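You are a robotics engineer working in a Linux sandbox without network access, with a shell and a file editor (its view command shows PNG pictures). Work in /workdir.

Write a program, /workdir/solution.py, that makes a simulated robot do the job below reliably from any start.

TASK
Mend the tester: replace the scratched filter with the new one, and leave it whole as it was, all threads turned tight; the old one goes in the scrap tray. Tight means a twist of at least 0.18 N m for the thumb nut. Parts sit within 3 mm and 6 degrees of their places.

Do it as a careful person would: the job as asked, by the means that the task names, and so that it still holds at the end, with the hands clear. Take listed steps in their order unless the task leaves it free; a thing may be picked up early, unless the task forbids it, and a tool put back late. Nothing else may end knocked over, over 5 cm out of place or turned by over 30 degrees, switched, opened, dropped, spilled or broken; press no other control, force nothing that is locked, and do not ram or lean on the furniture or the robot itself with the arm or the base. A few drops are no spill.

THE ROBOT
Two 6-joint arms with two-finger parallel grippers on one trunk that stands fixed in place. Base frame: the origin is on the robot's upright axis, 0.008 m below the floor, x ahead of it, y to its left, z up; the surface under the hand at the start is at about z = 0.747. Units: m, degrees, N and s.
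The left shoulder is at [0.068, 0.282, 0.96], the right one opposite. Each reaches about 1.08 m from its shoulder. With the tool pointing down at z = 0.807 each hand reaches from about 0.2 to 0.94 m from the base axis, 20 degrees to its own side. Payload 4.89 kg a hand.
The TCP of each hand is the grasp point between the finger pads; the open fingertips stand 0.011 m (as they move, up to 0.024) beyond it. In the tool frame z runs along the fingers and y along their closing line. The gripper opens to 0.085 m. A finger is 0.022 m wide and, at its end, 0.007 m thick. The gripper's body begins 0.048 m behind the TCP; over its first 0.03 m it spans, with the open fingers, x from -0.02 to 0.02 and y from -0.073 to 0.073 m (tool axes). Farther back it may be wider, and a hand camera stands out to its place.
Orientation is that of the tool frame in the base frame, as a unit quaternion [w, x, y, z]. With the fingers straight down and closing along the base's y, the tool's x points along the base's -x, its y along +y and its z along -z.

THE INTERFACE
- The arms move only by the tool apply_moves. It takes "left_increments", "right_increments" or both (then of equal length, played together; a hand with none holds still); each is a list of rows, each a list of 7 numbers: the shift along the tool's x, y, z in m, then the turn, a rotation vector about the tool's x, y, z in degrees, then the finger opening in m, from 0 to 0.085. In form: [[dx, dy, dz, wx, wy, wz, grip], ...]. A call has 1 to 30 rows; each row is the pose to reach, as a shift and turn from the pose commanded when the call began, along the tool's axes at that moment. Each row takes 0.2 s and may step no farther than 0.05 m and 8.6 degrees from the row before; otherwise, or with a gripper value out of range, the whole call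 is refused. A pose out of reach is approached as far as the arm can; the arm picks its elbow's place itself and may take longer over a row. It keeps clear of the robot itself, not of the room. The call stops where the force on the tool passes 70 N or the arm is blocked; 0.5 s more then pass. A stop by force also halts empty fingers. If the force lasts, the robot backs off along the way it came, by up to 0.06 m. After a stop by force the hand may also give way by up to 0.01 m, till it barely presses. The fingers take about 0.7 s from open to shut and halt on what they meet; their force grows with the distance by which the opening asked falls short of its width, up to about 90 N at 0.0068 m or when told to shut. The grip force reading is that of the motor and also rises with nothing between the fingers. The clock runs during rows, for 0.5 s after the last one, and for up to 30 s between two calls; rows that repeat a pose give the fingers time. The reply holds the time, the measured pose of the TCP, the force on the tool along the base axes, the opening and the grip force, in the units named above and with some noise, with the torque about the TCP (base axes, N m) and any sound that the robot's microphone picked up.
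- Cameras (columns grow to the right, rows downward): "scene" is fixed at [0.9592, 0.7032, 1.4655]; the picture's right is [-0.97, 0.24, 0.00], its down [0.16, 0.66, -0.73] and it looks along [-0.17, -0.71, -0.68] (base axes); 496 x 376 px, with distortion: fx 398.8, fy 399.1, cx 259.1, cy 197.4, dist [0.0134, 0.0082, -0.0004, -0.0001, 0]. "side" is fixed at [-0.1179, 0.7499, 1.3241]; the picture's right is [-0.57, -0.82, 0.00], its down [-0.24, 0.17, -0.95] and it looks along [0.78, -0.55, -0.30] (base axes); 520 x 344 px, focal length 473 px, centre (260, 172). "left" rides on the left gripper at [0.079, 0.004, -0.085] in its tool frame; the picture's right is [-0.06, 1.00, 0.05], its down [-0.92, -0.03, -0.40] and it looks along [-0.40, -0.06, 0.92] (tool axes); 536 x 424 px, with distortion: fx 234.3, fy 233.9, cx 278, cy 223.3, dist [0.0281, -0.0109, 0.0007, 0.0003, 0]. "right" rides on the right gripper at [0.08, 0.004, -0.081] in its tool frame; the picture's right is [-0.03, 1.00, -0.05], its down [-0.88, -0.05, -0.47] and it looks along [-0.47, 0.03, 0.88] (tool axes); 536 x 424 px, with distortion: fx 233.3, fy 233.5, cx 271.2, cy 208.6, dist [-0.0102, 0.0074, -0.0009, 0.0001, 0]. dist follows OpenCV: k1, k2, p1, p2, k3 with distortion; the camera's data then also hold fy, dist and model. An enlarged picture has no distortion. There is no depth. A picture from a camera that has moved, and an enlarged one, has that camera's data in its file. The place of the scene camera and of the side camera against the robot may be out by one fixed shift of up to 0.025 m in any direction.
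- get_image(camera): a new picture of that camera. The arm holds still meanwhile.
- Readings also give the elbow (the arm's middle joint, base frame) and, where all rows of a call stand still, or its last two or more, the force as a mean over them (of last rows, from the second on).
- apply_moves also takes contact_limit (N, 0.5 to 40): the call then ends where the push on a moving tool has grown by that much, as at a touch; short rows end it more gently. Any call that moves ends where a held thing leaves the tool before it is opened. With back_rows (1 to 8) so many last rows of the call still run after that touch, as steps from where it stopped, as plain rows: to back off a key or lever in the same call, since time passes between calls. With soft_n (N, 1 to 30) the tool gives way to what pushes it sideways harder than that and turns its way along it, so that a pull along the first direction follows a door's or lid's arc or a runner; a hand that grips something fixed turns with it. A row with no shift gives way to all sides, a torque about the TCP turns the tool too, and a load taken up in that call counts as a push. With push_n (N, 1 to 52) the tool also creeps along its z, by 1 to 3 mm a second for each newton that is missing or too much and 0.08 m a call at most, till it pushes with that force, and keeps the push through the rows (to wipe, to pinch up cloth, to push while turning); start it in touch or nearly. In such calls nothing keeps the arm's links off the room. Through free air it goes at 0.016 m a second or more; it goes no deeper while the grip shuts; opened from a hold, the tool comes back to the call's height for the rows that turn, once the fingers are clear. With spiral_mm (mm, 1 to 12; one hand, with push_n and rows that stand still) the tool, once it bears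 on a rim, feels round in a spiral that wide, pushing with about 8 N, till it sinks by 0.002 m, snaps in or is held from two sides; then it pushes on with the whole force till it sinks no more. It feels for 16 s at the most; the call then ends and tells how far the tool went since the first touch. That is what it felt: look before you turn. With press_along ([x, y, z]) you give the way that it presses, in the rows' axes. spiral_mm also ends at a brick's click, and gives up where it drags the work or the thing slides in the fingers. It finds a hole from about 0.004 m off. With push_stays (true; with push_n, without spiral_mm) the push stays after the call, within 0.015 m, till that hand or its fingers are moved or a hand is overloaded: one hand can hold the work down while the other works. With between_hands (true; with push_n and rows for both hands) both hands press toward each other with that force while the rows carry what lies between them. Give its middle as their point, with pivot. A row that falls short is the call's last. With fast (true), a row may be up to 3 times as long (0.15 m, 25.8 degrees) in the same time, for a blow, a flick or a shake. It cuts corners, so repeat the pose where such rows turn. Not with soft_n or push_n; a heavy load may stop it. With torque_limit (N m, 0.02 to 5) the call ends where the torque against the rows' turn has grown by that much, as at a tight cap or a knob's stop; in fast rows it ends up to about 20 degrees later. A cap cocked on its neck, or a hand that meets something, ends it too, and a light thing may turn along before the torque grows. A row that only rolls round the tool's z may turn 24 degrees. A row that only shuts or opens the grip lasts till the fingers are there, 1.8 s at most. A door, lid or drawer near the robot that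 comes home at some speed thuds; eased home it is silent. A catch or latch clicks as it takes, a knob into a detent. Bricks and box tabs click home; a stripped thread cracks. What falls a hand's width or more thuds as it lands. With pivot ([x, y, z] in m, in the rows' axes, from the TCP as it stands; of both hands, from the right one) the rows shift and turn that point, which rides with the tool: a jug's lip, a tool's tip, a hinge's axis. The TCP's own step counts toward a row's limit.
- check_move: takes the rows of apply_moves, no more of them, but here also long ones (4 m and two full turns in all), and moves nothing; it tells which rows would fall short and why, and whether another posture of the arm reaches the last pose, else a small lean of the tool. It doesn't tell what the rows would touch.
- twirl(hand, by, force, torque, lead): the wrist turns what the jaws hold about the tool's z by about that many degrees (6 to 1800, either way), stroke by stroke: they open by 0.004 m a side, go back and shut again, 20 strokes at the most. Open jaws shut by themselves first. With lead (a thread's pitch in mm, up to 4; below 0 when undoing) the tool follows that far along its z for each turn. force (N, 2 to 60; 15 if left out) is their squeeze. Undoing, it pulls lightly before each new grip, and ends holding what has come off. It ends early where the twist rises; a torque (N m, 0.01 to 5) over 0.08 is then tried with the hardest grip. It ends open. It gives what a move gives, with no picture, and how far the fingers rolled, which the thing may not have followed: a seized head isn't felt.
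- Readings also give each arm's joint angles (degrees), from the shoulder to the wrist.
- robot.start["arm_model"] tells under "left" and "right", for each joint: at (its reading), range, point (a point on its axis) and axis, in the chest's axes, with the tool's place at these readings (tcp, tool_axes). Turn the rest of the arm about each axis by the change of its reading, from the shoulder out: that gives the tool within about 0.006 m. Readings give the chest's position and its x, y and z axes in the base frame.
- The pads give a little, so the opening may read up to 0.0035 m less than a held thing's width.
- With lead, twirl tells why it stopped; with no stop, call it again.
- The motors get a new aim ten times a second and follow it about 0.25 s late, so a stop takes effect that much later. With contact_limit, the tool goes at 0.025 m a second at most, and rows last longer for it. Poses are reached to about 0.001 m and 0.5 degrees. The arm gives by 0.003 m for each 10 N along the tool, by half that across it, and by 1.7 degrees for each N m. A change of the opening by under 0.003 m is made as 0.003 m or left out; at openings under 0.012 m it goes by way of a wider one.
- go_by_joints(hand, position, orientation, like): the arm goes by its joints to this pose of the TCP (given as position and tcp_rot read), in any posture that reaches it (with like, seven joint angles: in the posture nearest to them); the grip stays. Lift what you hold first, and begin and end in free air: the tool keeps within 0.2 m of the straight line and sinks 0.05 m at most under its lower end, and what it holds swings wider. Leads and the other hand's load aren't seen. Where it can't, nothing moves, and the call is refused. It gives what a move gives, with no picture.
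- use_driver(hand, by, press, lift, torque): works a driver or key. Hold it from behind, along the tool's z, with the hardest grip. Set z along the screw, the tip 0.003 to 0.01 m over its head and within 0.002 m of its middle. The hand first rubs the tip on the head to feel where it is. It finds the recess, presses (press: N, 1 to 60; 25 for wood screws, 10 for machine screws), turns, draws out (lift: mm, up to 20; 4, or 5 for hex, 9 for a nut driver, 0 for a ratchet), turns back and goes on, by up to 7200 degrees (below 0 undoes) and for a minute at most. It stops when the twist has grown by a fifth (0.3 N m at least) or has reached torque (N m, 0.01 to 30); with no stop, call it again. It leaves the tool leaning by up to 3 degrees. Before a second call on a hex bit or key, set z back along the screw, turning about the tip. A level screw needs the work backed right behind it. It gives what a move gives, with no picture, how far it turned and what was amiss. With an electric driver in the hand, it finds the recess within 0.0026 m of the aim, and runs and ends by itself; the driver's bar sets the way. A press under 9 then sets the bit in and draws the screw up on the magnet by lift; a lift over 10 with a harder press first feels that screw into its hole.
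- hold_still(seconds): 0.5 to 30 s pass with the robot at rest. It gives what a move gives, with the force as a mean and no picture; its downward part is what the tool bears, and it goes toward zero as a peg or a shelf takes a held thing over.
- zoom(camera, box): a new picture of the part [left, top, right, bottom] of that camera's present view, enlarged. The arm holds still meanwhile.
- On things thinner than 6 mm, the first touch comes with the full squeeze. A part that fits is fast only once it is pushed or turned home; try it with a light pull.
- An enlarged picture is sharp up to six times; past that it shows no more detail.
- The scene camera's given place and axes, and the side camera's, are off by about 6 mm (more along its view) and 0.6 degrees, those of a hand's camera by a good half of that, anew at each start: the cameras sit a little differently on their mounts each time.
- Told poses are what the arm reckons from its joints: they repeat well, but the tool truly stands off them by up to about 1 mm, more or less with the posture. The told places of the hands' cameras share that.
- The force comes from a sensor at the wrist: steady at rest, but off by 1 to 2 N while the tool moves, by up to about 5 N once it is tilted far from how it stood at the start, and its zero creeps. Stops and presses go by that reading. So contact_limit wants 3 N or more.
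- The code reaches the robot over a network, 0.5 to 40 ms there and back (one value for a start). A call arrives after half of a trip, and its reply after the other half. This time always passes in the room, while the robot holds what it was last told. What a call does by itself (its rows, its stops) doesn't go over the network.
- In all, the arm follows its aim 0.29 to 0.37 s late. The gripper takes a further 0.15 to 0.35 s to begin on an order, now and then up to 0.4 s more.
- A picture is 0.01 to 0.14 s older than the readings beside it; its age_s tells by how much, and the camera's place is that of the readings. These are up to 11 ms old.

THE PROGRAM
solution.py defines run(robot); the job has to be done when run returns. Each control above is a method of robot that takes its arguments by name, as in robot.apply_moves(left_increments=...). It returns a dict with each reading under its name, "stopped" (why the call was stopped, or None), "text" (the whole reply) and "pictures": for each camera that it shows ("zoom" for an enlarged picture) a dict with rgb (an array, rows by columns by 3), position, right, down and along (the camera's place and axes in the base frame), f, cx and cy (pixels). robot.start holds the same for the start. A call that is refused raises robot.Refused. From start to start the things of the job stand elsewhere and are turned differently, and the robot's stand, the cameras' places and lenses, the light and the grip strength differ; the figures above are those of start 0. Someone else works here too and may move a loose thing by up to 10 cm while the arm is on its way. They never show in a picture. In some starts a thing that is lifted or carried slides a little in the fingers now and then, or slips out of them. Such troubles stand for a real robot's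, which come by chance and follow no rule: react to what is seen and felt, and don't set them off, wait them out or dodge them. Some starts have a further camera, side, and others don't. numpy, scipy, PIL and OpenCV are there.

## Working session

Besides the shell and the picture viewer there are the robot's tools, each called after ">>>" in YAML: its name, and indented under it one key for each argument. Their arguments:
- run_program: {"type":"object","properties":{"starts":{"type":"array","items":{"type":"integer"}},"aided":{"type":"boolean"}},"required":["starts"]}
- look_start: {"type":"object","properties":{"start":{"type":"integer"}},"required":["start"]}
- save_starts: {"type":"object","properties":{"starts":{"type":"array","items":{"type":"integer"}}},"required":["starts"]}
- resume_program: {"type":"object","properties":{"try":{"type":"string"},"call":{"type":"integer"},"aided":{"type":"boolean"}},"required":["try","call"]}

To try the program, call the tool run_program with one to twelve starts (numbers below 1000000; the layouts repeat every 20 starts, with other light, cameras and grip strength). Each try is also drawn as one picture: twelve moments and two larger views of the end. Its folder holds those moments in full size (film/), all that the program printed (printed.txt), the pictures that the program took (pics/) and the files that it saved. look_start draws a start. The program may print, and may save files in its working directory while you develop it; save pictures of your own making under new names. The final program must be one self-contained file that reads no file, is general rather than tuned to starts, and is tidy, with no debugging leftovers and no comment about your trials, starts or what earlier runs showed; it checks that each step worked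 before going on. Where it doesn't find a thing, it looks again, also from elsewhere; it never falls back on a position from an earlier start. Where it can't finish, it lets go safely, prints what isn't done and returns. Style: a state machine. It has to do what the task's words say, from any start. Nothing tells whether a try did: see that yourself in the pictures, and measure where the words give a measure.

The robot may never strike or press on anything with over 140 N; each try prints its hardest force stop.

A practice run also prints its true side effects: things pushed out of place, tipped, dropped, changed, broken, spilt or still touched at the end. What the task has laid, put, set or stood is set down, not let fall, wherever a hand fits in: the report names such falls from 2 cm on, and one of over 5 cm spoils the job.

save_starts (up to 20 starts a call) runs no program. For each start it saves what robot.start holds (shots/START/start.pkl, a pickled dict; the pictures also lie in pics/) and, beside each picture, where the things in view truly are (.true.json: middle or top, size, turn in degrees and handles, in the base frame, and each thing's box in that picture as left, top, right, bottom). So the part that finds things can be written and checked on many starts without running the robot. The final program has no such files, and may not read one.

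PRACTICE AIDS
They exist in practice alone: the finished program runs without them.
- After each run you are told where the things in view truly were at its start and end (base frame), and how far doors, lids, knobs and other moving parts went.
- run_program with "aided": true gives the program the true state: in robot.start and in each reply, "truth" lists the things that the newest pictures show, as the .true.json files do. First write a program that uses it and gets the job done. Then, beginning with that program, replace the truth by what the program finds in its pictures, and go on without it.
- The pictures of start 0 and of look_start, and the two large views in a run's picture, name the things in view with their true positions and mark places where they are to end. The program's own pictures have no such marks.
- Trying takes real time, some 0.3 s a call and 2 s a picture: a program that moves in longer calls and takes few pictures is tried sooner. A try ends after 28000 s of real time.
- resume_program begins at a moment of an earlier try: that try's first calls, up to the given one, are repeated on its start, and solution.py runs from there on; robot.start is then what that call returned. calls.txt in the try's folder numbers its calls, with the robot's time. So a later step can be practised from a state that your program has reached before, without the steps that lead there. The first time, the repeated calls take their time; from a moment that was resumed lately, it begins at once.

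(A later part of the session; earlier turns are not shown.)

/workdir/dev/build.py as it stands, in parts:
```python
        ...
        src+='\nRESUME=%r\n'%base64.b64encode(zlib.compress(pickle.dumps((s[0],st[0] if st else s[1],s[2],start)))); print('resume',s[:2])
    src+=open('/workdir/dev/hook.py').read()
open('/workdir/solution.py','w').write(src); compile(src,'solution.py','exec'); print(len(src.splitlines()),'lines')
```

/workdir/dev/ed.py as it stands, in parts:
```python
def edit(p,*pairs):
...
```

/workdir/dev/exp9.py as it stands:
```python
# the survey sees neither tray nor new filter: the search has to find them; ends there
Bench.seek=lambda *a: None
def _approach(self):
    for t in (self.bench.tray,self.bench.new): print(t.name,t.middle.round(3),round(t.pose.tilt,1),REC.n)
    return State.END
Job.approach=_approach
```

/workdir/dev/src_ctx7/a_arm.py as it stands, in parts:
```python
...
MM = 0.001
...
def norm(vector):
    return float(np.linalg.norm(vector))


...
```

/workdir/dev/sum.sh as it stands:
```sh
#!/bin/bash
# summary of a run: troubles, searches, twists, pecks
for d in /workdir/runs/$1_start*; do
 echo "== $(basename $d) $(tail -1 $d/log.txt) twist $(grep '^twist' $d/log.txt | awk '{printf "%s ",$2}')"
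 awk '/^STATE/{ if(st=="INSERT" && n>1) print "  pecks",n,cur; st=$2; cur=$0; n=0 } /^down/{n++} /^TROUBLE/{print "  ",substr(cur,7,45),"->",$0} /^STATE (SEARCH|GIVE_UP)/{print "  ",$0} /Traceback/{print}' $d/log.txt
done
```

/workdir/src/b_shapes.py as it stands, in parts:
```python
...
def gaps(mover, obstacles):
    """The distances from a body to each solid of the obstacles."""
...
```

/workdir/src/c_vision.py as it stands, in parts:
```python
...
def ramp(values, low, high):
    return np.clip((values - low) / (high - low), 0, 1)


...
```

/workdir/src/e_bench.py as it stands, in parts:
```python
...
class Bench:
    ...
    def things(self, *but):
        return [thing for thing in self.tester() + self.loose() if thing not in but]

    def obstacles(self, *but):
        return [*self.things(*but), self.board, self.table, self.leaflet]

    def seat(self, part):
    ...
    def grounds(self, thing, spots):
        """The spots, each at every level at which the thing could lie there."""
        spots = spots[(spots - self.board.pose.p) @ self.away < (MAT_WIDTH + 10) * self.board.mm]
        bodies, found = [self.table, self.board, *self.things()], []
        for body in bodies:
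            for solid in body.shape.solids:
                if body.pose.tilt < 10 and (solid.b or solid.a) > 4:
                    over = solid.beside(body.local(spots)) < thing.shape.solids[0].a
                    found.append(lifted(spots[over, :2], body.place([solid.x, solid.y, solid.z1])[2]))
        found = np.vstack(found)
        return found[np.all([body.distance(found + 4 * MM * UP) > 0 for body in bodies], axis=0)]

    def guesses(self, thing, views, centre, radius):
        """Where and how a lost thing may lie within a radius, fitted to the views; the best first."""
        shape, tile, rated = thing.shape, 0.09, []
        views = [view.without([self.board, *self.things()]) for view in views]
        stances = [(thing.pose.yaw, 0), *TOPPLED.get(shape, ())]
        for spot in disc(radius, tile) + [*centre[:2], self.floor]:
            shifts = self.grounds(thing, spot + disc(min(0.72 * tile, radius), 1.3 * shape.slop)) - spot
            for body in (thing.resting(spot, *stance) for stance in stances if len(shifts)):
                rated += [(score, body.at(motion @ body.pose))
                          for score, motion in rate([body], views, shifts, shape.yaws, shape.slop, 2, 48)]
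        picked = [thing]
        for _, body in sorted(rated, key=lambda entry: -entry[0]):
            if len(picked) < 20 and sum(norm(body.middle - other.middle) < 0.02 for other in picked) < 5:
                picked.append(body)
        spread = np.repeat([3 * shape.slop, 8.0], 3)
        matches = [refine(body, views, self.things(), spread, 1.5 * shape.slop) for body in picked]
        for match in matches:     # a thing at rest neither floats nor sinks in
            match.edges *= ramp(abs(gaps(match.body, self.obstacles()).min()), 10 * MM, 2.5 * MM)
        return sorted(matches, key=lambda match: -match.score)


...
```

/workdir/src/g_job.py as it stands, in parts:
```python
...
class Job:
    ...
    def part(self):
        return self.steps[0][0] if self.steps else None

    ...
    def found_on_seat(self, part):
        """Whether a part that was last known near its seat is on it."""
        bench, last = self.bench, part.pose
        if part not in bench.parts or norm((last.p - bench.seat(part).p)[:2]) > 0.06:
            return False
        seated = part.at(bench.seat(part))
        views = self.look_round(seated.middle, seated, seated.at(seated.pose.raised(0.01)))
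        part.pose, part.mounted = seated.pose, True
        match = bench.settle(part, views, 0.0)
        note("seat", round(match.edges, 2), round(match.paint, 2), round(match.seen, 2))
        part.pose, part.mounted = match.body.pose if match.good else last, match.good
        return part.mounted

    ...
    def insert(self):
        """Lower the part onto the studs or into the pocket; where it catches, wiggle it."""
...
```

```bash
cd /workdir && cat src/a_arm.py src/d_hand.py
```

```text
"""Replace the scratched filter of the lens tester and put the tester together again."""
from contextlib import suppress
from dataclasses import dataclass, replace
from enum import Enum, auto
from functools import cached_property, lru_cache
from itertools import chain, islice, product

import cv2
import numpy as np
from scipy.spatial.transform import Rotation

MM = 0.001
UP = np.array([0.0, 0.0, 1.0])
FINGERS_DOWN = np.diag([-1.0, 1.0, -1.0])
FINGER_HALF_WIDTH = 11 * MM


# ---------------------------------------------------------------- geometry

def turn(vector):
    """Rotation matrix of a rotation vector in degrees."""
    return cv2.Rodrigues(np.radians(np.asarray(vector, float)))[0]


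def turn_vector(matrix):
    return Rotation.from_matrix(matrix).as_rotvec(degrees=True)


def heading(degrees):
    return np.array([np.cos(np.radians(degrees)), np.sin(np.radians(degrees)), 0.0])


def bearing(vector):
    return float(np.degrees(np.arctan2(vector[1], vector[0])))


def wrap(degrees, period=360.0):
    return (degrees + period / 2) % period - period / 2


def norm(vector):
    return float(np.linalg.norm(vector))


def unit(vectors):
    return vectors / np.maximum(np.linalg.norm(vectors, axis=-1, keepdims=True), 1e-12)


def swing(start, end):
    """The shortest rotation vector that takes one direction to another."""
    axis = np.cross(start, end)
    angle = np.degrees(np.arctan2(norm(axis), np.dot(start, end)))
    return (unit(axis) if norm(axis) > 1e-9 else heading(0)) * angle


class Pose:
    """A rigid placement: a position p and a rotation matrix R."""

    def __init__(self, p=(0, 0, 0), R=None):
        self.p = np.array(p, float)
        self.R = np.eye(3) if R is None else np.array(R, float)

    def __matmul__(self, other):
        return Pose(self.p + self.R @ other.p, self.R @ other.R)

    def __call__(self, points):
        return np.asarray(points, float) @ self.R.T + self.p

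    def inverse(self):
        return Pose(-self.R.T @ self.p, self.R.T)

    def moved(self, shift):
        return Pose(self.p + shift, self.R)

    def raised(self, height):
        return self.moved(UP * height)

    def at_height(self, z):
        return self.raised(z - self.p[2])

    @property
    def yaw(self):
        return bearing(self.R[:, 0])

    @property
    def tilt(self):
        return norm(swing(UP, self.R[:, 2]))


def level(position, yaw=0.0):
    return Pose(position, turn(UP * yaw))


def hand_axes(roll, lean=(0, 0, 0)):
    """Tool axes: fingers down, rolled about the vertical, then leant by a rotation vector."""
    return turn(lean) @ turn(UP * roll) @ FINGERS_DOWN


def fingertip(opening):
    """How far the fingertips stand beyond the TCP; they swing on an arc."""
    return float(np.sqrt(0.0575 ** 2 - (opening / 2 - 0.0057) ** 2) - 0.033)


# ---------------------------------------------------------------- the arms

class Trouble(Exception):
    """A step did not work; the state machine looks again and repeats it."""


class Link:
    """The robot, with its latest readings."""

    def __init__(self, robot):
        self.robot = robot
        self.readings = dict(robot.start)

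    def call(self, control, **arguments):
        try:
            reply = getattr(self.robot, control)(**arguments)
        except self.robot.Refused as refusal:
            raise Trouble(f"{control} was refused: {refusal}") from None
        self.readings.update(reply)
        return reply


class Arm:
    """One arm: what it can reach, and its moves."""

    OPEN = 0.085
    ROLL_LIMIT, LEAN_LIMIT = 168.0, 58.0

    def __init__(self, link, side):
        self.link, self.side = link, side
        self.sign = 1.0 if side == "left" else -1.0
        model = link.readings["arm_model"][side]
        points = np.array(model["point"])
        across = np.array(model["axis"][1])
        flat = points - np.outer(points @ across, across)
        self.shoulder = points[0] + link.readings["chest position"]
        self.length = norm(flat[3] - flat[1]) + norm(flat[4] - flat[3])
        self.wrist_link = norm(flat[6] - flat[5] - np.dot(flat[6] - flat[5], model["axis"][6]) * np.array(model["axis"][6]))
        self.side_offset = float((points[5] - points[0]) @ across)
        self.hand_length = abs(float((model["tcp"] - points[5]) @ model["axis"][6]))
        self.opening = self.OPEN
        self.aim = self.pose     # the commanded pose, from which rows are reckoned

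    def reading(self, name):
        return self.link.readings[f"{self.side}_{name}"]

    @property
    def pose(self):
        w, x, y, z = self.reading("tcp_rot")
        return Pose(self.reading("position"), Rotation.from_quat([x, y, z, w]).as_matrix())

    @property
    def width(self):
        return self.reading("width")

    @property
    def torque(self):
        return self.reading("ft_torque")[2]

    def arm_bearing(self, pose):
        """Direction of the arm's plane, and the wrist's distance and height in it."""
        wrist = pose.p - self.hand_length * pose.R[:, 2] - self.shoulder
        distance = np.sqrt(max(wrist[0] ** 2 + wrist[1] ** 2 - self.side_offset ** 2, 1e-6))
        return bearing(wrist) - np.degrees(np.arctan2(self.side_offset, distance)), distance, wrist[2]

    def slack(self, pose):
        """How much farther the arm could stretch at this pose; below zero it is out of reach."""
        direction, distance, height = self.arm_bearing(pose)
        outward = unit(np.array([-pose.R[2, 2], pose.R[:, 2] @ heading(direction)]))
        return self.length - norm(np.array([distance, height]) - self.wrist_link * outward)

    def posture(self, pose):
        """The pose's roll against the arm's plane, and its lean."""
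        lean = swing(-UP, pose.R[:, 2])
        roll = bearing((turn(-lean) @ pose.R @ FINGERS_DOWN)[:, 0])
        return wrap(roll - self.arm_bearing(pose)[0]), lean

    def reaches(self, pose, spare=3 * MM):
        roll, lean = self.posture(pose)
        return norm(lean) < self.LEAN_LIMIT and abs(roll) <= self.ROLL_LIMIT + 1 and self.slack(pose) > spare

    def sweep(self, sense):
        """How far the wrist can still roll clockwise (sense 1) or back (-1)."""
        return sense * self.ROLL_LIMIT + self.posture(self.aim)[0]

    def play(self, rows, **options):
        """Play rows of shift and turn; returns why the arm stopped short, or None."""
        rows = [[float(value) for value in row] + [float(self.opening)] for row in rows]
        stopped = self.link.call("apply_moves", **{f"{self.side}_increments": rows}, **options)["stopped"]
        self.aim = self.pose if stopped else self.aim @ Pose(rows[-1][:3], turn(rows[-1][3:6]))
        return stopped

    def within_reach(self, pose, spare=3 * MM):
        """The pose, drawn back toward the shoulder as far as it takes."""
        for _ in range(6):
            pose = pose.moved(-heading(self.arm_bearing(pose)[0]) * 1.1 * max(spare - self.slack(pose), 0.0))
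        return pose

    def line(self, start, goal, step, degrees=7.5):
        """Poses along a straight line that ease in and out and never pass the wrist's stops."""
        one, two = (np.r_[pose.p, self.posture(pose)[0] + self.arm_bearing(pose)[0], self.posture(pose)[1]]
                    for pose in (start, goal))
        rows = max(norm((two - one)[:3]) / step, norm((two - one)[3:]) / degrees)
        speed = np.ones(int(np.ceil(rows + 1.0)) if rows > 0.5 else 1)
        speed[[0, -1]] = 0.5
        points = one + np.outer(np.cumsum(speed) / speed.sum(), two - one)
        return [Pose(point[:3], hand_axes(point[3], point[4:])) for point in points]

    def move(self, goal, step=0.04, rest=0, **options):
        """Go straight to the pose; returns why the arm stopped short, or None."""
        path = self.line(self.aim, goal, step) + [goal] * rest
        for first in range(0, len(path), 30):
            steps = [self.aim.inverse() @ pose for pose in path[first:first + 30]]
            stopped = self.play([np.r_[s.p, turn_vector(s.R)] for s in steps], **options)
            if stopped:
                return stopped
        if norm(self.reading("contact_force")) < 3.0:
            error = self.aim.inverse() @ self.pose
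            share = 0.25 if norm(error.p) < 3 * MM else 1.0
            self.aim = self.aim @ Pose(share * error.p, turn(share * turn_vector(error.R)))
        return None

    def push(self, distance):
        """Shift along the tool's axis and come to rest; against something, each mm makes about 2 N."""
        return self.play([[0, 0, distance, 0, 0, 0]] * 2)

    def roll(self, degrees, pitch=0.0, step=23.5, **options):
        """Roll about the tool's axis (clockwise from behind), advancing along it by the pitch for each turn."""
        count = max(int(np.ceil(abs(degrees) / step)), 1)
        return self.play(np.outer(np.arange(1, count + 1) / count, [0, 0, pitch * degrees / 360, 0, 0, degrees]), **options)

    def grip(self, opening):
        self.opening = float(np.clip(opening, 0.0, self.OPEN))
        return self.play([np.zeros(6)])

    def feel(self, rows=3):
        """The mean force on the tool at rest."""
        self.play([np.zeros(6)] * rows)
        return np.array(self.reading("mean force"))


# ---------------------------------------------------------------- the hands

GAP = 4 * MM                                    # between an open finger and the part
LIGHT, FIRM, HARD = 4 * MM, 5.5 * MM, 9 * MM    # by which the opening asked falls short of the part's width
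TOUCH = 3.0                                     # N


class Hand(Arm):
    """An arm with its camera and the part that it holds."""

    def __init__(self, link, side):
        super().__init__(link, side)
        self.mount, self.calibrated = Pose(), False     # how the camera truly sits, against its told place
        self.load, self.hold = None, None               # the held part, and its pose in the tool's frame
        self.unloaded = 0.0                             # the upward force that the sensor reads with nothing held
        self.first_view = self.view(link.readings["pictures"][side])
        self.bracket = self.pose.inverse() @ self.first_view.told
        self.home = Pose([0.40, self.sign * 0.39, 1.08], FINGERS_DOWN)

    def view(self, picture):
        return View(picture, self.mount, [Body("hand", hand_shape(round(self.width / MM), False), self.pose, skin=-2)])

    def look(self, *bodies):
        """A new picture: the part of the view that frames the bodies or, without any, the whole view."""
        if self.load:
            self.load.pose = self.pose @ self.hold
        if bodies:
            size, points = self.first_view.size, np.vstack([body.hull for body in bodies])
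            pixels = np.clip(self.first_view.project(points, self.pose @ self.bracket @ self.mount), 0, size)
            low, high = pixels.min(0) - 14, pixels.max(0) + 14
            share = max(((high - low) / size).max(), 0.2)
            if share < 0.85:
                corner = np.clip((low + high - size * share) / 2, 0, size * (1 - share))
                box = [int(edge) for edge in np.r_[corner, corner + size * share]]
                return self.view(self.link.call("zoom", camera=self.side, box=box)["pictures"]["zoom"])
        return self.view(self.link.call("get_image", camera=self.side)["pictures"][self.side])

    def bodies(self, pose):
        """The hand and its load as they would stand at this pose."""
        hand = Body("hand", hand_shape(round(self.width / MM)), pose)
        return [hand, self.load.at(pose @ self.hold)] if self.load else [hand]

    def above(self, pose, z):
        """The pose, shifted so that the lowest point of the hand and its load lies at the level z."""
        return pose.raised(z - min(body.bottom for body in self.bodies(pose)))

    def grips(self, part):
        return max(part.width - 4 * MM, self.opening + 1 * MM) < self.width < part.width + 2 * MM

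    def clasp(self, part, squeeze):
        self.grip(part.width - squeeze)
        if not self.grips(part):
            raise Trouble(f"the {part.name} is not between the fingers")

    def unclasp(self, part):
        self.grip(part.width + 2 * GAP)

    def regrip(self, degrees, squeeze):
        """Open, roll round the load, and take it again."""
        self.unclasp(self.load)
        self.roll(degrees)
        self.clasp(self.load, squeeze)

    def burden(self):
        """How hard the load pulls the hand down."""
        return self.unloaded - self.feel()[2]

    def held_back(self):
        """Whether the load stays fast under a light pull."""
        self.push(-1.8 * MM)
        fast = self.burden() > 2.0
        if fast:
            self.push(1.8 * MM)
        return fast

    def lower(self, goal, step=1 * MM):
        """Feel the way to the pose; returns whether something was touched."""
        stopped = self.move(goal, step, contact_limit=TOUCH if step < 2 * MM else 1.6 * TOUCH)
        if self.load and not self.grips(self.load):
            raise Trouble(f"the {self.load.name} slipped out")
        return bool(stopped)

    def sink(self, pose, stages):
        """Go down over the pose till something is touched; each stage is a level and the step with which to reach it."""
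        for z, step in stages:
            if z < self.pose.p[2] and self.lower(pose.at_height(z), step):
                break

    def wiggle(self, reach):
        """Press the load down lightly while circling and twisting it, so that it slips off the edge that it caught on."""
        steps = np.arange(1, 31)
        swell = np.sin(np.pi * steps / 30)[:, None]
        shifts = reach * swell * [heading(48 * step) for step in steps]
        twists = 0.9 * swell * np.outer(np.sin(0.57 * steps), UP) * (not self.load.shape.round)
        R = self.aim.R
        self.play(np.c_[shifts @ R, twists @ R], push_n=TOUCH, press_along=(-UP @ R).tolist())
        self.aim = self.aim.at_height(self.pose.p[2])

    def load_has_slid(self):
        """Look whether the load has slid along the pads or turned on them; the hold is taken on as it is seen."""
        part, tool = self.load, self.pose
        expected = part.at(tool @ self.hold)
        views = [self.look(expected, part.at(expected.pose.moved(8 * MM * tool.R[:, 2])))]

        def fitted(x, z, pitch):
            def build(more):
                slide = more + [x * MM, 0, z * MM, 0, pitch, 0]
                return [nudge(expected, np.r_[tool.R @ slide[:3], tool.R @ slide[3:]])], Pose()

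            spread = [1 * MM, 0.2 * MM, 2 * MM, 0, 2, 0]
            return judge(build(fit(build, spread, views, [], 1.2 * MM))[0][0], views, [])

        match = fitted(0, 0, 0)
        if match.edges < 0.7:
            rivals = [fitted(*slide) for slide in product((-3, 0, 3), (-3, 0, 3, 6, 9), (-7, 0, 7))]
            rival = max(rivals, key=lambda rival: rival.edges - 10 * norm(rival.body.middle - expected.middle))
            match = rival if rival.edges > match.edges + 0.15 else match
        shift, angle = match.body.offset(expected)
        note("hold", part.name, ((match.body.middle - expected.middle) @ tool.R * 1e3).round(1), round(angle, 1), round(match.edges, 2))
        slid = match.edges > 0.5 and (shift > 2.5 * MM or angle > 2.0)
        if slid:
            self.hold = tool.inverse() @ match.body.pose
        elif match.edges > 0.6:
            self.hold = self.hold.moved((match.body.middle - expected.middle) @ tool.R * [1, 0, 0])
        return slid
```

```bash
cd /workdir && python - <<'EOF'
import sys; sys.path.insert(0,'/workdir/dev')
from ed import edit
edit('src/e_bench.py',
("""        for match in matches:     # a thing at rest neither floats nor sinks in
            match.edges *= ramp(abs(gaps(match.body, self.obstacles()).min()), 10 * MM, 2.5 * MM)""",
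"""        for match in matches:     # a thing at rest neither floats nor sinks in
            match.edges *= ramp(abs(gaps(match.body, self.supports()).min()), 10 * MM, 2.5 * MM)"""),
("""    def obstacles(self, *but):
        return [*self.things(*but), self.board, self.table, self.leaflet]
""","""    def supports(self, *but):
        return [self.table, self.board, *self.things(*but)]

    def obstacles(self, *but):
        return [*self.supports(*but), self.leaflet]
"""),
("bodies, found = [self.table, self.board, *self.things()], []","bodies, found = self.supports(), []"))
edit('src/g_job.py',
('''        """Whether a part that was last known near its seat is on it."""
        bench, last = self.bench, part.pose
        if part not in bench.parts or norm(''','''        """Whether the part that is being worked on, last known near its seat, is on it."""
        bench, last = self.bench, part.pose
        if part is not self.part or norm('''))
EOF
python dev/build.py exp=dev/exp9.py
```

```text
2054 lines
```

>>> run_program:
  starts: [130,162,175,169,180,171]
  aided: true

```text
start 130: the program ran to its end; ended at 221 s after 66 calls; force stops 0; side effects: none; picture: runs/031_start130/film.png
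truly, at the start (base frame, m): tester base middle [0.82, -0.011, 0.806], turned -105.0 degrees; new filter middle [0.783, -0.187, 0.75], turned -109.0 degrees; stage plate middle [0.82, -0.011, 0.792], turned -105.0 degrees; eyepiece bridge middle [0.82, -0.011, 0.858], turned -105.0 degrees; spacer tube middle [0.835, 0.045, 0.822], turned -105.0 degrees; spacer tube middle [0.805, -0.068, 0.822], turned -105.0 degrees; thumb nut middle [0.835, 0.045, 0.864], turned 131.0 degrees; thumb nut middle [0.805, -0.068, 0.864], turned 127.0 degrees; scratched filter middle [0.82, -0.011, 0.781], turned -105.0 degrees; scrap top [0.736, -0.282, 0.748], turned 127.0 degrees; scrap tray middle [0.736, -0.282, 0.755], turned 127.0 degrees; teal cloth middle [0.656, -0.571, 0.757], its own corners [[0.659, -0.528, 0.738], [0.576, -0.522, 0.752], [0.641, -0.518, 0.787], [0.788, -0.601, 0.734]], 18% lying open
truly, at the end (base frame, m): tester base middle [0.82, -0.011, 0.806], turned -105.0 degrees; new filter middle [0.783, -0.187, 0.75], turned -109.0 degrees; stage plate middle [0.82, -0.011, 0.792], turned -105.0 degrees; eyepiece bridge middle [0.82, -0.011, 0.858], turned -105.0 degrees; spacer tube middle [0.835, 0.045, 0.822], turned -105.0 degrees; spacer tube middle [0.805, -0.068, 0.822], turned -105.0 degrees; thumb nut middle [0.835, 0.045, 0.864], turned 131.0 degrees; thumb nut middle [0.805, -0.068, 0.864], turned 127.0 degrees; scratched filter middle [0.82, -0.011, 0.781], turned -105.0 degrees; scrap top [0.736, -0.282, 0.748], turned 127.0 degrees; scrap tray middle [0.736, -0.282, 0.755], turned 127.0 degrees; work board middle [0.781, -0.02, 0.746], turned -103.0 degrees; teal cloth middle [0.656, -0.571, 0.757], its own corners [[0.659, -0.528, 0.738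], [0.576, -0.522, 0.752], [0.641, -0.518, 0.787], [0.788, -0.601, 0.734]], 18% lying open; leaflet middle [1.034, -0.095, 0.866], turned -101.0 degrees
scrap tray [ 0.738 -0.281  0.754] 0.0 66
new filter [ 0.784 -0.186  0.749] 0.0 66

start 162: the program ran to its end; ended at 260 s after 75 calls; force stops 0; side effects: none; picture: runs/031_start162/film.png
truly, at the start (base frame, m): tester base middle [0.64, -0.255, 0.815], turned -103.0 degrees; new filter middle [0.818, -0.251, 0.758], turned 127.0 degrees; stage plate middle [0.64, -0.255, 0.8], turned -103.0 degrees; eyepiece bridge middle [0.64, -0.255, 0.868], turned -103.0 degrees; spacer tube middle [0.654, -0.198, 0.831], turned -103.0 degrees; spacer tube middle [0.627, -0.312, 0.831], turned -103.0 degrees; thumb nut middle [0.654, -0.198, 0.875], turned 106.0 degrees; thumb nut middle [0.627, -0.312, 0.876], turned -21.0 degrees; scratched filter middle [0.64, -0.255, 0.789], turned -103.0 degrees; scrap top [0.651, -0.421, 0.756], turned 113.0 degrees; teal cloth middle [0.588, -0.69, 0.765], its own corners [[0.592, -0.647, 0.746], [0.51, -0.638, 0.76], [0.575, -0.636, 0.795], [0.718, -0.725, 0.742]], 18% lying open; scrap tray middle [0.651, -0.421, 0.763], turned 113.0 degrees
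truly, at the end (base frame, m): tester base middle [0.64, -0.255, 0.815], turned -103.0 degrees; new filter middle [0.818, -0.251, 0.758], turned 127.0 degrees; stage plate middle [0.64, -0.255, 0.8], turned -103.0 degrees; eyepiece bridge middle [0.64, -0.255, 0.868], turned -103.0 degrees; spacer tube middle [0.654, -0.198, 0.831], turned -103.0 degrees; spacer tube middle [0.627, -0.312, 0.831], turned -103.0 degrees; thumb nut middle [0.654, -0.198, 0.875], turned 106.0 degrees; thumb nut middle [0.627, -0.312, 0.876], turned -21.0 degrees; scratched filter middle [0.64, -0.255, 0.789], turned -103.0 degrees; scrap top [0.651, -0.421, 0.756], turned 113.0 degrees; scrap tray middle [0.651, -0.421, 0.763], turned 113.0 degrees; teal cloth middle [0.588, -0.69, 0.765], its own corners [[0.592, -0.647, 0.746], [0.51, -0.638, 0.76], [0.575, -0.636, 0.795], [0.718, -0.725, 0.742]], 18% lying open; work board middle [0.721, -0.153, 0.754], turned -106.0 degrees; leaflet middle [0.987, -0.235, 0.874], turned -102.0 degrees
scrap tray [ 0.652 -0.421  0.761] 0.0 75
new filter [ 0.819 -0.251  0.757] 0.0 75

start 175: the program ran to its end; ended at 172 s after 58 calls; force stops 0; side effects: none; picture: runs/031_start175/film.png
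truly, at the start (base frame, m): tester base middle [0.71, 0.039, 0.803], turned -88.0 degrees; new filter middle [0.796, 0.027, 0.747], turned 54.0 degrees; stage plate middle [0.71, 0.039, 0.789], turned -88.0 degrees; eyepiece bridge middle [0.71, 0.04, 0.856], turned -88.0 degrees; spacer tube middle [0.708, 0.098, 0.819], turned -88.0 degrees; spacer tube middle [0.711, -0.018, 0.819], turned -88.0 degrees; thumb nut middle [0.708, 0.097, 0.861], turned 97.0 degrees; thumb nut middle [0.711, -0.019, 0.863], turned 120.0 degrees; scratched filter middle [0.71, 0.039, 0.778], turned -88.0 degrees; scrap top [0.798, -0.217, 0.745], turned -100.0 degrees; leaflet middle [0.986, 0.091, 0.863], turned -86.0 degrees; work board middle [0.698, -0.019, 0.743], turned -86.0 degrees; yellow t-shirt middle [0.715, 0.581, 0.763], its own corners (two of the hem, then the upper outer ends) [[0.711, 0.66, 0.732], [0.719, 0.588, 0.732], [0.617, 0.532, 0.732], [0.792, 0.636, 0.732]], the middle of its top edge [0.692, 0.497, 0.736], 21% lying open
truly, at the end (base frame, m): tester base middle [0.71, 0.039, 0.803], turned -88.0 degrees; new filter middle [0.796, 0.027, 0.747], turned 54.0 degrees; stage plate middle [0.71, 0.039, 0.789], turned -88.0 degrees; eyepiece bridge middle [0.71, 0.04, 0.856], turned -88.0 degrees; spacer tube middle [0.708, 0.098, 0.819], turned -88.0 degrees; spacer tube middle [0.711, -0.018, 0.819], turned -88.0 degrees; thumb nut middle [0.708, 0.097, 0.861], turned 97.0 degrees; thumb nut middle [0.711, -0.019, 0.863], turned 120.0 degrees; scratched filter middle [0.71, 0.039, 0.778], turned -88.0 degrees; scrap top [0.798, -0.217, 0.745], turned -100.0 degrees; scrap tray middle [0.798, -0.217, 0.752], turned -100.0 degrees; work board middle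 [0.698, -0.019, 0.743], turned -86.0 degrees; teal cloth middle [0.704, -0.496, 0.754], its own corners [[0.699, -0.453, 0.736], [0.616, -0.463, 0.749], [0.679, -0.446, 0.784], [0.839, -0.5, 0.732]], 18% lying open; leaflet middle [0.986, 0.091, 0.863], turned -86.0 degrees
scrap tray [ 0.798 -0.217  0.751] 0.0 58
new filter [0.796 0.027 0.746] 0.0 58

start 169: the program ran to its end; ended at 220 s after 66 calls; force stops 0; side effects: none; picture: runs/031_start169/film.png
truly, at the start (base frame, m): tester base middle [0.873, 0.096, 0.82], turned -92.0 degrees; new filter middle [0.922, -0.078, 0.765], turned 68.0 degrees; stage plate middle [0.873, 0.096, 0.805], turned -92.0 degrees; eyepiece bridge middle [0.873, 0.096, 0.87], turned -92.0 degrees; spacer tube middle [0.875, 0.152, 0.835], turned -92.0 degrees; spacer tube middle [0.871, 0.04, 0.835], turned -92.0 degrees; thumb nut middle [0.875, 0.152, 0.875], turned 27.0 degrees; thumb nut middle [0.871, 0.04, 0.875], turned -92.0 degrees; scratched filter middle [0.873, 0.096, 0.795], turned -92.0 degrees; scrap top [0.918, -0.169, 0.763], turned -17.0 degrees
truly, at the end (base frame, m): tester base middle [0.873, 0.096, 0.82], turned -92.0 degrees; new filter middle [0.922, -0.078, 0.765], turned 68.0 degrees; stage plate middle [0.873, 0.096, 0.805], turned -92.0 degrees; eyepiece bridge middle [0.873, 0.096, 0.87], turned -92.0 degrees; spacer tube middle [0.875, 0.152, 0.835], turned -92.0 degrees; spacer tube middle [0.871, 0.04, 0.835], turned -92.0 degrees; thumb nut middle [0.875, 0.152, 0.875], turned 27.0 degrees; thumb nut middle [0.871, 0.04, 0.875], turned -92.0 degrees; scratched filter middle [0.873, 0.096, 0.795], turned -92.0 degrees; scrap top [0.918, -0.169, 0.763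], turned -17.0 degrees; scrap tray middle [0.918, -0.169, 0.77], turned -17.0 degrees; work board middle [0.863, 0.085, 0.761], turned -80.0 degrees; teal cloth middle [0.91, -0.426, 0.773], its own corners [[0.898, -0.384, 0.754], [0.818, -0.408, 0.768], [0.877, -0.381, 0.803], [1.044, -0.408, 0.75]], 18% lying open; leaflet middle [1.095, 0.164, 0.882], turned -82.0 degrees
scrap tray [ 0.916 -0.168  0.771] 1.5 66
new filter [ 0.921 -0.078  0.765] 0.0 66

start 180: the program ran to its end; ended at 208 s after 65 calls; force stops 0; side effects: none; picture: runs/031_start180/film.png
truly, at the start (base frame, m): tester base middle [0.877, 0.11, 0.818], turned -101.0 degrees; new filter middle [0.983, 0.058, 0.763], turned 33.0 degrees; stage plate middle [0.877, 0.11, 0.804], turned -101.0 degrees; eyepiece bridge middle [0.877, 0.11, 0.869], turned -101.0 degrees; spacer tube middle [0.889, 0.166, 0.833], turned -101.0 degrees; spacer tube middle [0.866, 0.055, 0.833], turned -101.0 degrees; thumb nut middle [0.889, 0.166, 0.874], turned 58.0 degrees; thumb nut middle [0.866, 0.055, 0.874], turned 120.0 degrees; scratched filter middle [0.877, 0.11, 0.794], turned -101.0 degrees; scrap top [0.909, -0.178, 0.762], turned -83.0 degrees
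truly, at the end (base frame, m): tester base middle [0.877, 0.11, 0.818], turned -101.0 degrees; new filter middle [0.983, 0.058, 0.763], turned 33.0 degrees; stage plate middle [0.877, 0.11, 0.804], turned -101.0 degrees; eyepiece bridge middle [0.878, 0.11, 0.869], turned -102.0 degrees; spacer tube middle [0.889, 0.166, 0.833], turned -101.0 degrees; spacer tube middle [0.866, 0.055, 0.833], turned -101.0 degrees; thumb nut middle [0.889, 0.166, 0.874], turned 58.0 degrees; thumb nut middle [0.866, 0.055, 0.874], turned 120.0 degrees; scratched filter middle [0.877, 0.11, 0.794], turned -101.0 degrees; scrap top [0.909, -0.178, 0.762], turned -83.0 degrees; scrap tray middle [0.909, -0.178, 0.768], turned -83.0 degrees; work board middle [0.886, 0.084, 0.759], turned -86.0 degrees; teal cloth middle [0.925, -0.382, 0.771], its own corners [[0.915, -0.34, 0.752], [0.834, -0.36, 0.766], [0.894, -0.336, 0.801], [1.06, -0.371, 0.748]], 18% lying open
scrap tray [ 0.907 -0.176  0.77 ] 3.5 65
new filter [0.983 0.058 0.762] 0.0 65

start 171: the program ran to its end; ended at 320 s after 99 calls; force stops 0; side effects: none; picture: runs/031_start171/film.png
truly, at the start (base frame, m): tester base middle [0.607, 0.097, 0.801], turned -110.0 degrees; new filter middle [0.715, -0.129, 0.747], turned -82.0 degrees; stage plate middle [0.607, 0.097, 0.787], turned -110.0 degrees; eyepiece bridge middle [0.607, 0.097, 0.852], turned -110.0 degrees; spacer tube middle [0.626, 0.149, 0.817], turned -110.0 degrees; spacer tube middle [0.588, 0.044, 0.817], turned -110.0 degrees; thumb nut middle [0.626, 0.149, 0.857], turned -110.0 degrees; thumb nut middle [0.588, 0.044, 0.857], turned -1.0 degrees; scratched filter middle [0.607, 0.097, 0.777], turned -110.0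 degrees; scrap top [0.622, -0.209, 0.746], turned -172.0 degrees; scrap tray middle [0.622, -0.209, 0.752], turned -172.0 degrees; work board middle [0.606, 0.06, 0.743], turned -90.0 degrees
truly, at the end (base frame, m): tester base middle [0.607, 0.097, 0.801], turned -110.0 degrees; new filter middle [0.715, -0.129, 0.747], turned -82.0 degrees; stage plate middle [0.607, 0.097, 0.787], turned -110.0 degrees; eyepiece bridge middle [0.607, 0.097, 0.852], turned -110.0 degrees; spacer tube middle [0.626, 0.149, 0.817], turned -110.0 degrees; spacer tube middle [0.588, 0.044, 0.817], turned -110.0 degrees; thumb nut middle [0.626, 0.149, 0.857], turned -110.0 degrees; thumb nut middle [0.588, 0.044, 0.857], turned -1.0 degrees; scratched filter middle [0.607, 0.097, 0.777], turned -110.0 degrees; scrap top [0.622, -0.209, 0.746], turned -172.0 degrees; scrap tray middle [0.622, -0.209, 0.752], turned -172.0 degrees; teal cloth middle [0.569, -0.505, 0.755], its own corners [[0.565, -0.462, 0.736], [0.482, -0.469, 0.75], [0.546, -0.455, 0.785], [0.704, -0.513, 0.732]], 18% lying open; work board middle [0.606, 0.06, 0.743], turned -90.0 degrees; leaflet middle [0.874, 0.052, 0.864], turned -91.0 degrees
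scrap tray [ 0.622 -0.209  0.751] 1.1 99
new filter [ 0.715 -0.129  0.746] 0.0 99
```

```bash
cd /workdir && python dev/build.py
```

```text
2047 lines
```

>>> run_program:
  starts: [143,149,147,159,162,180]
  aided: true

```text
start 143: the program ran to its end; ended at 1197 s after 663 calls; force stops 0; side effects: none; picture: runs/032_start143/film.png
truly, at the start (base frame, m): tester base middle [0.694, -0.093, 0.808], turned -108.0 degrees; new filter middle [0.708, -0.242, 0.753], turned -136.0 degrees; stage plate middle [0.694, -0.093, 0.794], turned -108.0 degrees; eyepiece bridge middle [0.694, -0.093, 0.858], turned -108.0 degrees; spacer tube middle [0.711, -0.04, 0.823], turned -108.0 degrees; spacer tube middle [0.676, -0.146, 0.823], turned -108.0 degrees; thumb nut middle [0.711, -0.04, 0.864], turned 18.0 degrees; thumb nut middle [0.676, -0.146, 0.864], turned 85.0 degrees; scratched filter middle [0.694, -0.093, 0.783], turned -108.0 degrees; scrap top [0.694, -0.381, 0.752], turned -72.0 degrees; scrap tray middle [0.694, -0.381, 0.759], turned -72.0 degrees; teal cloth middle [0.681, -0.56, 0.761], its own corners [[0.678, -0.517, 0.742], [0.595, -0.523, 0.756], [0.658, -0.509, 0.791], [0.815, -0.57, 0.738]], 18% lying open
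truly, at the end (base frame, m): tester base middle [0.694, -0.093, 0.808], turned -108.0 degrees; new filter middle [0.693, -0.093, 0.783], turned -134.0 degrees; stage plate middle [0.694, -0.093, 0.794], turned -108.0 degrees; eyepiece bridge middle [0.694, -0.093, 0.858], turned -108.0 degrees; spacer tube middle [0.711, -0.04, 0.823], turned -108.0 degrees; spacer tube middle [0.677, -0.146, 0.823], turned -108.0 degrees; thumb nut middle [0.711, -0.039, 0.863], turned 167.0 degrees; thumb nut middle [0.677, -0.146, 0.863], turned 81.0 degrees; scratched filter middle [0.692, -0.381, 0.757], turned -177.0 degrees; scrap top [0.693, -0.381, 0.752], turned -72.0 degrees; scrap tray middle [0.693, -0.381, 0.759], turned -72.0 degrees
carry: stopped on the way: stopped in row 1 (right hand): the held thing left the tool; the commanded pose is now the measured one

start 149: the program ran to its end; ended at 1128 s after 664 calls; force stops 0; side effects: none; picture: runs/032_start149/film.png
truly, at the start (base frame, m): tester base middle [0.873, 0.096, 0.82], turned -92.0 degrees; new filter middle [0.922, -0.078, 0.765], turned 68.0 degrees; stage plate middle [0.873, 0.096, 0.805], turned -92.0 degrees; eyepiece bridge middle [0.873, 0.096, 0.87], turned -92.0 degrees; spacer tube middle [0.875, 0.152, 0.835], turned -92.0 degrees; spacer tube middle [0.871, 0.04, 0.835], turned -92.0 degrees; thumb nut middle [0.875, 0.152, 0.875], turned 27.0 degrees; thumb nut middle [0.871, 0.04, 0.875], turned -92.0 degrees; scratched filter middle [0.873, 0.096, 0.795], turned -92.0 degrees; scrap top [0.918, -0.169, 0.763], turned -17.0 degrees
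truly, at the end (base frame, m): tester base middle [0.873, 0.096, 0.82], turned -92.0 degrees; new filter middle [0.873, 0.096, 0.795], turned 41.0 degrees; stage plate middle [0.873, 0.096, 0.805], turned -93.0 degrees; eyepiece bridge middle [0.874, 0.096, 0.87], turned -92.0 degrees; spacer tube middle [0.875, 0.152, 0.835], turned -88.0 degrees; spacer tube middle [0.871, 0.04, 0.835], turned -93.0 degrees; thumb nut middle [0.875, 0.152, 0.875], turned 162.0 degrees; thumb nut middle [0.871, 0.04, 0.875], turned 29.0 degrees
carry: stopped on the way: stopped in row 8 (left hand): the held thing left the tool; the commanded pose is now the measured one

start 147: the program ran to its end; ended at 1007 s after 577 calls; force stops 0; side effects: none; picture: runs/032_start147/film.png
truly, at the start (base frame, m): tester base middle [0.789, 0.093, 0.804], turned -111.0 degrees; new filter middle [0.899, -0.057, 0.748], turned -39.0 degrees; stage plate middle [0.789, 0.093, 0.789], turned -111.0 degrees; eyepiece bridge middle [0.789, 0.093, 0.855], turned -111.0 degrees; spacer tube middle [0.81, 0.147, 0.819], turned -111.0 degrees; spacer tube middle [0.768, 0.039, 0.819], turned -111.0 degrees; thumb nut middle [0.81, 0.147, 0.861], turned -111.0 degrees; thumb nut middle [0.768, 0.039, 0.861], turned -111.0 degrees; scratched filter middle [0.789, 0.093, 0.779], turned -111.0 degrees; scrap top [0.866, -0.166, 0.746], turned 16.0 degrees; work board middle [0.779, 0.085, 0.744], turned -70.0 degrees
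truly, at the end (base frame, m): tester base middle [0.788, 0.094, 0.804], turned -111.0 degrees; new filter middle [0.788, 0.094, 0.779], turned -35.0 degrees; stage plate middle [0.788, 0.094, 0.789], turned -111.0 degrees; eyepiece bridge middle [0.789, 0.094, 0.855], turned -111.0 degrees; spacer tube middle [0.809, 0.147, 0.819], turned -112.0 degrees; spacer tube middle [0.768, 0.04, 0.819], turned -111.0 degrees; thumb nut middle [0.809, 0.147, 0.861], turned -99.0 degrees; thumb nut middle [0.767, 0.04, 0.861], turned -72.0 degrees; scratched filter middle [0.866, -0.166, 0.752], turned -178.0 degrees; scrap top [0.866, -0.167, 0.746], turned 16.0 degrees

start 159: the program ran to its end; ended at 1032 s after 593 calls; force stops 0; side effects: none; picture: runs/032_start159/film.png
truly, at the start (base frame, m): tester base middle [0.82, 0.138, 0.817], turned -68.0 degrees; new filter middle [0.833, -0.099, 0.759], turned -102.0 degrees; stage plate middle [0.82, 0.138, 0.802], turned -67.0 degrees; eyepiece bridge middle [0.82, 0.138, 0.871], turned -67.0 degrees; spacer tube middle [0.797, 0.194, 0.833], turned -67.0 degrees; spacer tube middle [0.843, 0.083, 0.833], turned -67.0 degrees; thumb nut middle [0.797, 0.194, 0.876], turned -68.0 degrees; thumb nut middle [0.843, 0.083, 0.876], turned -68.0 degrees; scratched filter middle [0.82, 0.138, 0.791], turned -68.0 degrees; scrap top [0.804, -0.219, 0.757], turned -123.0 degrees; yellow t-shirt middle [0.741, 0.553, 0.774], its own corners (two of the hem, then the upper outer ends) [[0.728, 0.631, 0.744], [0.744, 0.561, 0.743], [0.649, 0.494, 0.743], [0.812, 0.616, 0.743]], the middle of its top edge [0.728, 0.467, 0.747], 21% lying open; scrap tray middle [0.804, -0.219, 0.764], turned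 -123.0 degrees; work board middle [0.78, 0.057, 0.755], turned -85.0 degrees
truly, at the end (base frame, m): tester base middle [0.821, 0.139, 0.817], turned -68.0 degrees; new filter middle [0.821, 0.139, 0.791], turned 140.0 degrees; stage plate middle [0.821, 0.139, 0.802], turned -68.0 degrees; eyepiece bridge middle [0.821, 0.139, 0.871], turned -67.0 degrees; spacer tube middle [0.798, 0.194, 0.833], turned -67.0 degrees; spacer tube middle [0.844, 0.084, 0.833], turned -67.0 degrees; thumb nut middle [0.798, 0.194, 0.876], turned 39.0 degrees; thumb nut middle [0.843, 0.084, 0.876], turned 40.0 degrees; scratched filter middle [0.805, -0.221, 0.763], turned -33.0 degrees; scrap top [0.804, -0.219, 0.757], turned -123.0 degrees

start 162: the program ran to its end; ended at 1152 s after 599 calls; force stops 0; side effects: none; picture: runs/032_start162/film.png
truly, at the start (base frame, m): tester base middle [0.64, -0.255, 0.815], turned -103.0 degrees; new filter middle [0.818, -0.251, 0.758], turned 127.0 degrees; stage plate middle [0.64, -0.255, 0.8], turned -103.0 degrees; eyepiece bridge middle [0.64, -0.255, 0.868], turned -103.0 degrees; spacer tube middle [0.654, -0.198, 0.831], turned -103.0 degrees; spacer tube middle [0.627, -0.312, 0.831], turned -103.0 degrees; thumb nut middle [0.654, -0.198, 0.875], turned 106.0 degrees; thumb nut middle [0.627, -0.312, 0.876], turned -21.0 degrees; scratched filter middle [0.64, -0.255, 0.789], turned -103.0 degrees; scrap top [0.651, -0.421, 0.756], turned 113.0 degrees; teal cloth middle [0.588, -0.69, 0.765], its own corners [[0.592, -0.647, 0.746], [0.51, -0.638, 0.76], [0.575, -0.636, 0.795], [0.718, -0.725, 0.742]], 18% lying open; scrap tray middle [0.651, -0.421, 0.763], turned 113.0 degrees
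truly, at the end (base frame, m): tester base middle [0.641, -0.255, 0.815], turned -104.0 degrees; new filter middle [0.641, -0.255, 0.789], turned -171.0 degrees; stage plate middle [0.641, -0.254, 0.8], turned -104.0 degrees; eyepiece bridge middle [0.642, -0.255, 0.867], turned -104.0 degrees; spacer tube middle [0.656, -0.198, 0.831], turned -101.0 degrees; spacer tube middle [0.628, -0.312, 0.831], turned -104.0 degrees; thumb nut middle [0.656, -0.198, 0.873], turned -120.0 degrees; thumb nut middle [0.627, -0.312, 0.873], turned 89.0 degrees; scratched filter middle [0.652, -0.419, 0.762], turned -158.0 degrees; scrap top [0.652, -0.421, 0.756], turned 113.0 degrees; scrap tray middle [0.652, -0.421, 0.763], turned 113.0 degrees

start 180: the program ran to its end; ended at 1100 s after 654 calls; force stops 0; side effects: none; picture: runs/032_start180/film.png
truly, at the start (base frame, m): tester base middle [0.877, 0.11, 0.818], turned -101.0 degrees; new filter middle [0.983, 0.058, 0.763], turned 33.0 degrees; stage plate middle [0.877, 0.11, 0.804], turned -101.0 degrees; eyepiece bridge middle [0.877, 0.11, 0.869], turned -101.0 degrees; spacer tube middle [0.889, 0.166, 0.833], turned -101.0 degrees; spacer tube middle [0.866, 0.055, 0.833], turned -101.0 degrees; thumb nut middle [0.889, 0.166, 0.874], turned 58.0 degrees; thumb nut middle [0.866, 0.055, 0.874], turned 120.0 degrees; scratched filter middle [0.877, 0.11, 0.794], turned -101.0 degrees; scrap top [0.909, -0.178, 0.762], turned -83.0 degrees
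truly, at the end (base frame, m): tester base middle [0.877, 0.111, 0.818], turned -101.0 degrees; new filter middle [0.877, 0.111, 0.794], turned 137.0 degrees; stage plate middle [0.877, 0.111, 0.804], turned -102.0 degrees; eyepiece bridge middle [0.877, 0.111, 0.869], turned -102.0 degrees; spacer tube middle [0.888, 0.166, 0.833], turned -102.0 degrees; spacer tube middle [0.866, 0.056, 0.833], turned -102.0 degrees; thumb nut middle [0.888, 0.166, 0.874], turned -170.0 degrees; thumb nut middle [0.866, 0.055, 0.874], turned -109.0 degrees; scratched filter middle [0.911, -0.179, 0.767], turned -94.0 degrees; scrap top [0.909, -0.178, 0.762], turned -83.0 degrees
```

```bash
cd /workdir && bash dev/sum.sh 032 | cut -c1-200; for s in 143 149 147 159 162 180; do echo "-- $s"; grep -n "STRAIGHTEN" runs/032_start$s/log.txt; done; cat dev/basemove.py; cat dev/hook.py
```

```text
== 032_start143 real time 1958 cpu 44 twist 0.26 0.26 
   CARRY thumb nut @131 -> TROUBLE stopped on the way: stopped in row 1 (right hand): the held thing left the tool; the commanded pose is now the measured one
   STATE SEARCH thumb nut @135
   STATE SEARCH eyepiece bridge @190
   STATE SEARCH thumb nut @554
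== 032_start147 real time 1620 cpu 32 twist 0.27 0.27 
  pecks 2 STATE INSERT thumb nut @432 err [-0.5 -0.8  0.2] tilt 0
== 032_start149 real time 1794 cpu 52 twist 0.39 0.26 
   CARRY spacer tube @183 -> TROUBLE stopped on the way: stopped in row 8 (left hand): the held thing left the tool; the commanded pose is now the measured one
   STATE SEARCH spacer tube @189
   STATE SEARCH thumb nut @555
== 032_start159 real time 1582 cpu 34 twist 0.28 0.27 
== 032_start162 real time 1749 cpu 71 twist 0.26 0.28 
   STATE SEARCH stage plate @221
   STATE SEARCH new filter @292
   STATE SEARCH stage plate @327
== 032_start180 real time 1779 cpu 36 twist 0.29 0.28 
  pecks 2 STATE INSERT stage plate @352 err [ 0.2  0.3 -1.6] tilt 1
  pecks 2 STATE INSERT thumb nut @502 err [0.1 0.3 0.9] tilt 0
-- 143
1129:STATE STRAIGHTEN eyepiece bridge @653
-- 149
1150:STATE STRAIGHTEN eyepiece bridge @654
-- 147
1011:STATE STRAIGHTEN eyepiece bridge @567
-- 159
1055:STATE STRAIGHTEN eyepiece bridge @583
-- 162
-- 180
1166:STATE STRAIGHTEN eyepiece bridge @644
exec(open('/workdir/dev/env.py').read())
for name in sys.argv[1:]:
    L=load(name); last=None; out=[]
    for c,kw,o in L:
        for t in o.get('truth') or []:
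            if t['name']=='tester base':
                x=np.r_[np.array(t['centre'])*1e3,t['yaw'],t['tilt']]
                if last is None: last=x
                if np.abs(x-last).max()>2.5: out.append(f"#{o['n']}:{(x-last).round().astype(int).tolist()}"); last=x
    print(name,*out)

# ======== development wrapper ========
import pickle as _pk, time as _tm, traceback as _tb, io as _io, base64 as _b64, zlib as _z
np.set_printoptions(suppress=True,linewidth=250,precision=4,legacy='1.25')
_LOG=open('log.txt','w'); _SNAP=open('snap.pkl','wb')
class _P(_pk.Pickler):
    def persistent_id(s,o):
        if isinstance(o,Link): return ('link',)
        if isinstance(o,View): return ('view',)
        if isinstance(o,type) and globals().get(o.__name__) is o: return ('g',o.__name__)
        if isinstance(o,Shape):
            for k,v in globals().items():
                if v is o: return ('g',k)
def _restore(data,link):
    class U(_pk.Unpickler):
        def persistent_load(s,p): return link if p[0]=='link' else None if p[0]=='view' else globals()[p[1]]
    return U(_io.BytesIO(data)).load()
def _brief(x):
    if isinstance(x,list) and x and isinstance(x[0],dict): return [(t.get('centre',t.get('top')),t.get('yaw'),t.get('tilt')) for t in x]
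    return x
def note(*a):
    if a[0]=='STATE':
        job=a[-1]; b=_io.BytesIO(); _P(b).dump(job); _pk.dump((REC.n,a[1],b.getvalue()),_SNAP); _SNAP.flush(); a=a[:-1]+(f'@{REC.n}',)
        if REC.truth and job.part and a[1] in('GRASP','CHOOSE','RECOVER','SET_DOWN','INSERT'):
            ts=REC.things(job.part.name)
            if ts:
                t=min(ts,key=lambda t:norm(job.part.middle-t['centre'])); a+=('err',((job.part.middle-t['centre'])*1e3).round(1),'tilt',t['tilt'])
    print(*map(_brief,a),file=_LOG,flush=True)
class _Rec:
    def __init__(s,robot):
        s._r=robot; s.start=robot.start; s.Refused=robot.Refused; s.n=0; s.truth=robot.start.get('truth')
        s.f=open('rec.pkl','wb'); s._dump('start',{},robot.start); s.t0=_tm.time()
    def _dump(s,name,kw,o):
        o=dict(o); o['n']=s.n; o.pop('text',None)
        if 'pictures' in o: o['pictures']={c:{**p,'rgb':cv2.imencode('.jpg',np.ascontiguousarray(p['rgb']),[cv2.IMWRITE_JPEG_QUALITY,96,cv2.IMWRITE_JPEG_SAMPLING_FACTOR,cv2.IMWRITE_JPEG_SAMPLING_FACTOR_444])[1]} for c,p in o['pictures'].items()}
        _pk.dump((name,kw,o),s.f); s.f.flush()
    def things(s,name): return [t for t in (s.truth or []) if t['name']==name]
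    def __getattr__(s,name):
        def f(**kw):
            if s.n>1400 or _tm.time()-s.t0>9000: raise RuntimeError('dev cap')
            try: o=getattr(s._r,name)(**kw)
            except s.Refused as e:
                s.n+=1; note('   REFUSED',name,e); s._dump(name,kw,{'refused':str(e)}); raise
            s.n+=1; s._dump(name,kw,o)
            if o.get('truth'): s.truth=o['truth']
            if name in('zoom','get_image'): note(f'   #{s.n} {name}',*kw.values()); return o
            h=kw.get('hand') or ('left' if 'left_increments' in kw else 'right')
            rows=kw.get(h+'_increments',[[0]*7]); r=rows[-1]
            ex={k:v for k,v in o.items() if not k.startswith(('left','right','chest','stopped ')) and k not in('text','pictures','truth','clock') and v is not None}
            note(f"   #{s.n} t={o['clock']} {h[0]} n={len(rows)} [{r[0]*1e3:.1f} {r[1]*1e3:.1f} {r[2]*1e3:.1f}|{r[3]:.0f} {r[4]:.0f} {r[5]:.0f}|{r[6]*1e3:.1f}]",
                 *[f'{k[:4]}={v}' for k,v in kw.items() if 'incr' not in k],'%.1f %.1f %.1f'%tuple(np.array(o[h+'_position'])*1e3),'F',*o.get(h+'_mean force',o[h+'_contact_force']),'Tz',o[h+'_ft_torque'][2],'w',round(o[h+'_width']*1e3,1),o[h+'_gripper_force'],'j',round(o[h+'_joint angles'][6]),*[f'{k}:{str(v)[11:18]+str(v)[29:75] if k=="stopped" else str(v)[:60]}' for k,v in ex.items()])
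            return o
        return f
_run=run
def run(robot):
    global REC
    REC=_Rec(robot)
    try:
        if 'RESUME' in globals():
            n,state,data,start=_pk.loads(_z.decompress(_b64.b64decode(RESUME))); REC.n=n
            for p in start['pictures'].values(): p['rgb']=cv2.imdecode(p['rgb'],1)
            REC.start={**start,**robot.start,'pictures':start['pictures']}; link=Link(REC); job=_restore(data,link)
            for h in job.hands: h.first_view=View(start['pictures'][h.side])
            fresh=Job(REC)
            for k,v in vars(fresh).items(): vars(job).setdefault(k,v)
            job.link=link
            if 'experiment' in globals(): experiment(job)
            else: job.run(State[state])
        else: _run(REC)
    except Exception:
        note(_tb.format_exc()); print(_tb.format_exc()[-600:])
    note('real time',round(_tm.time()-REC.t0),'cpu',round(_tm.process_time()))
```

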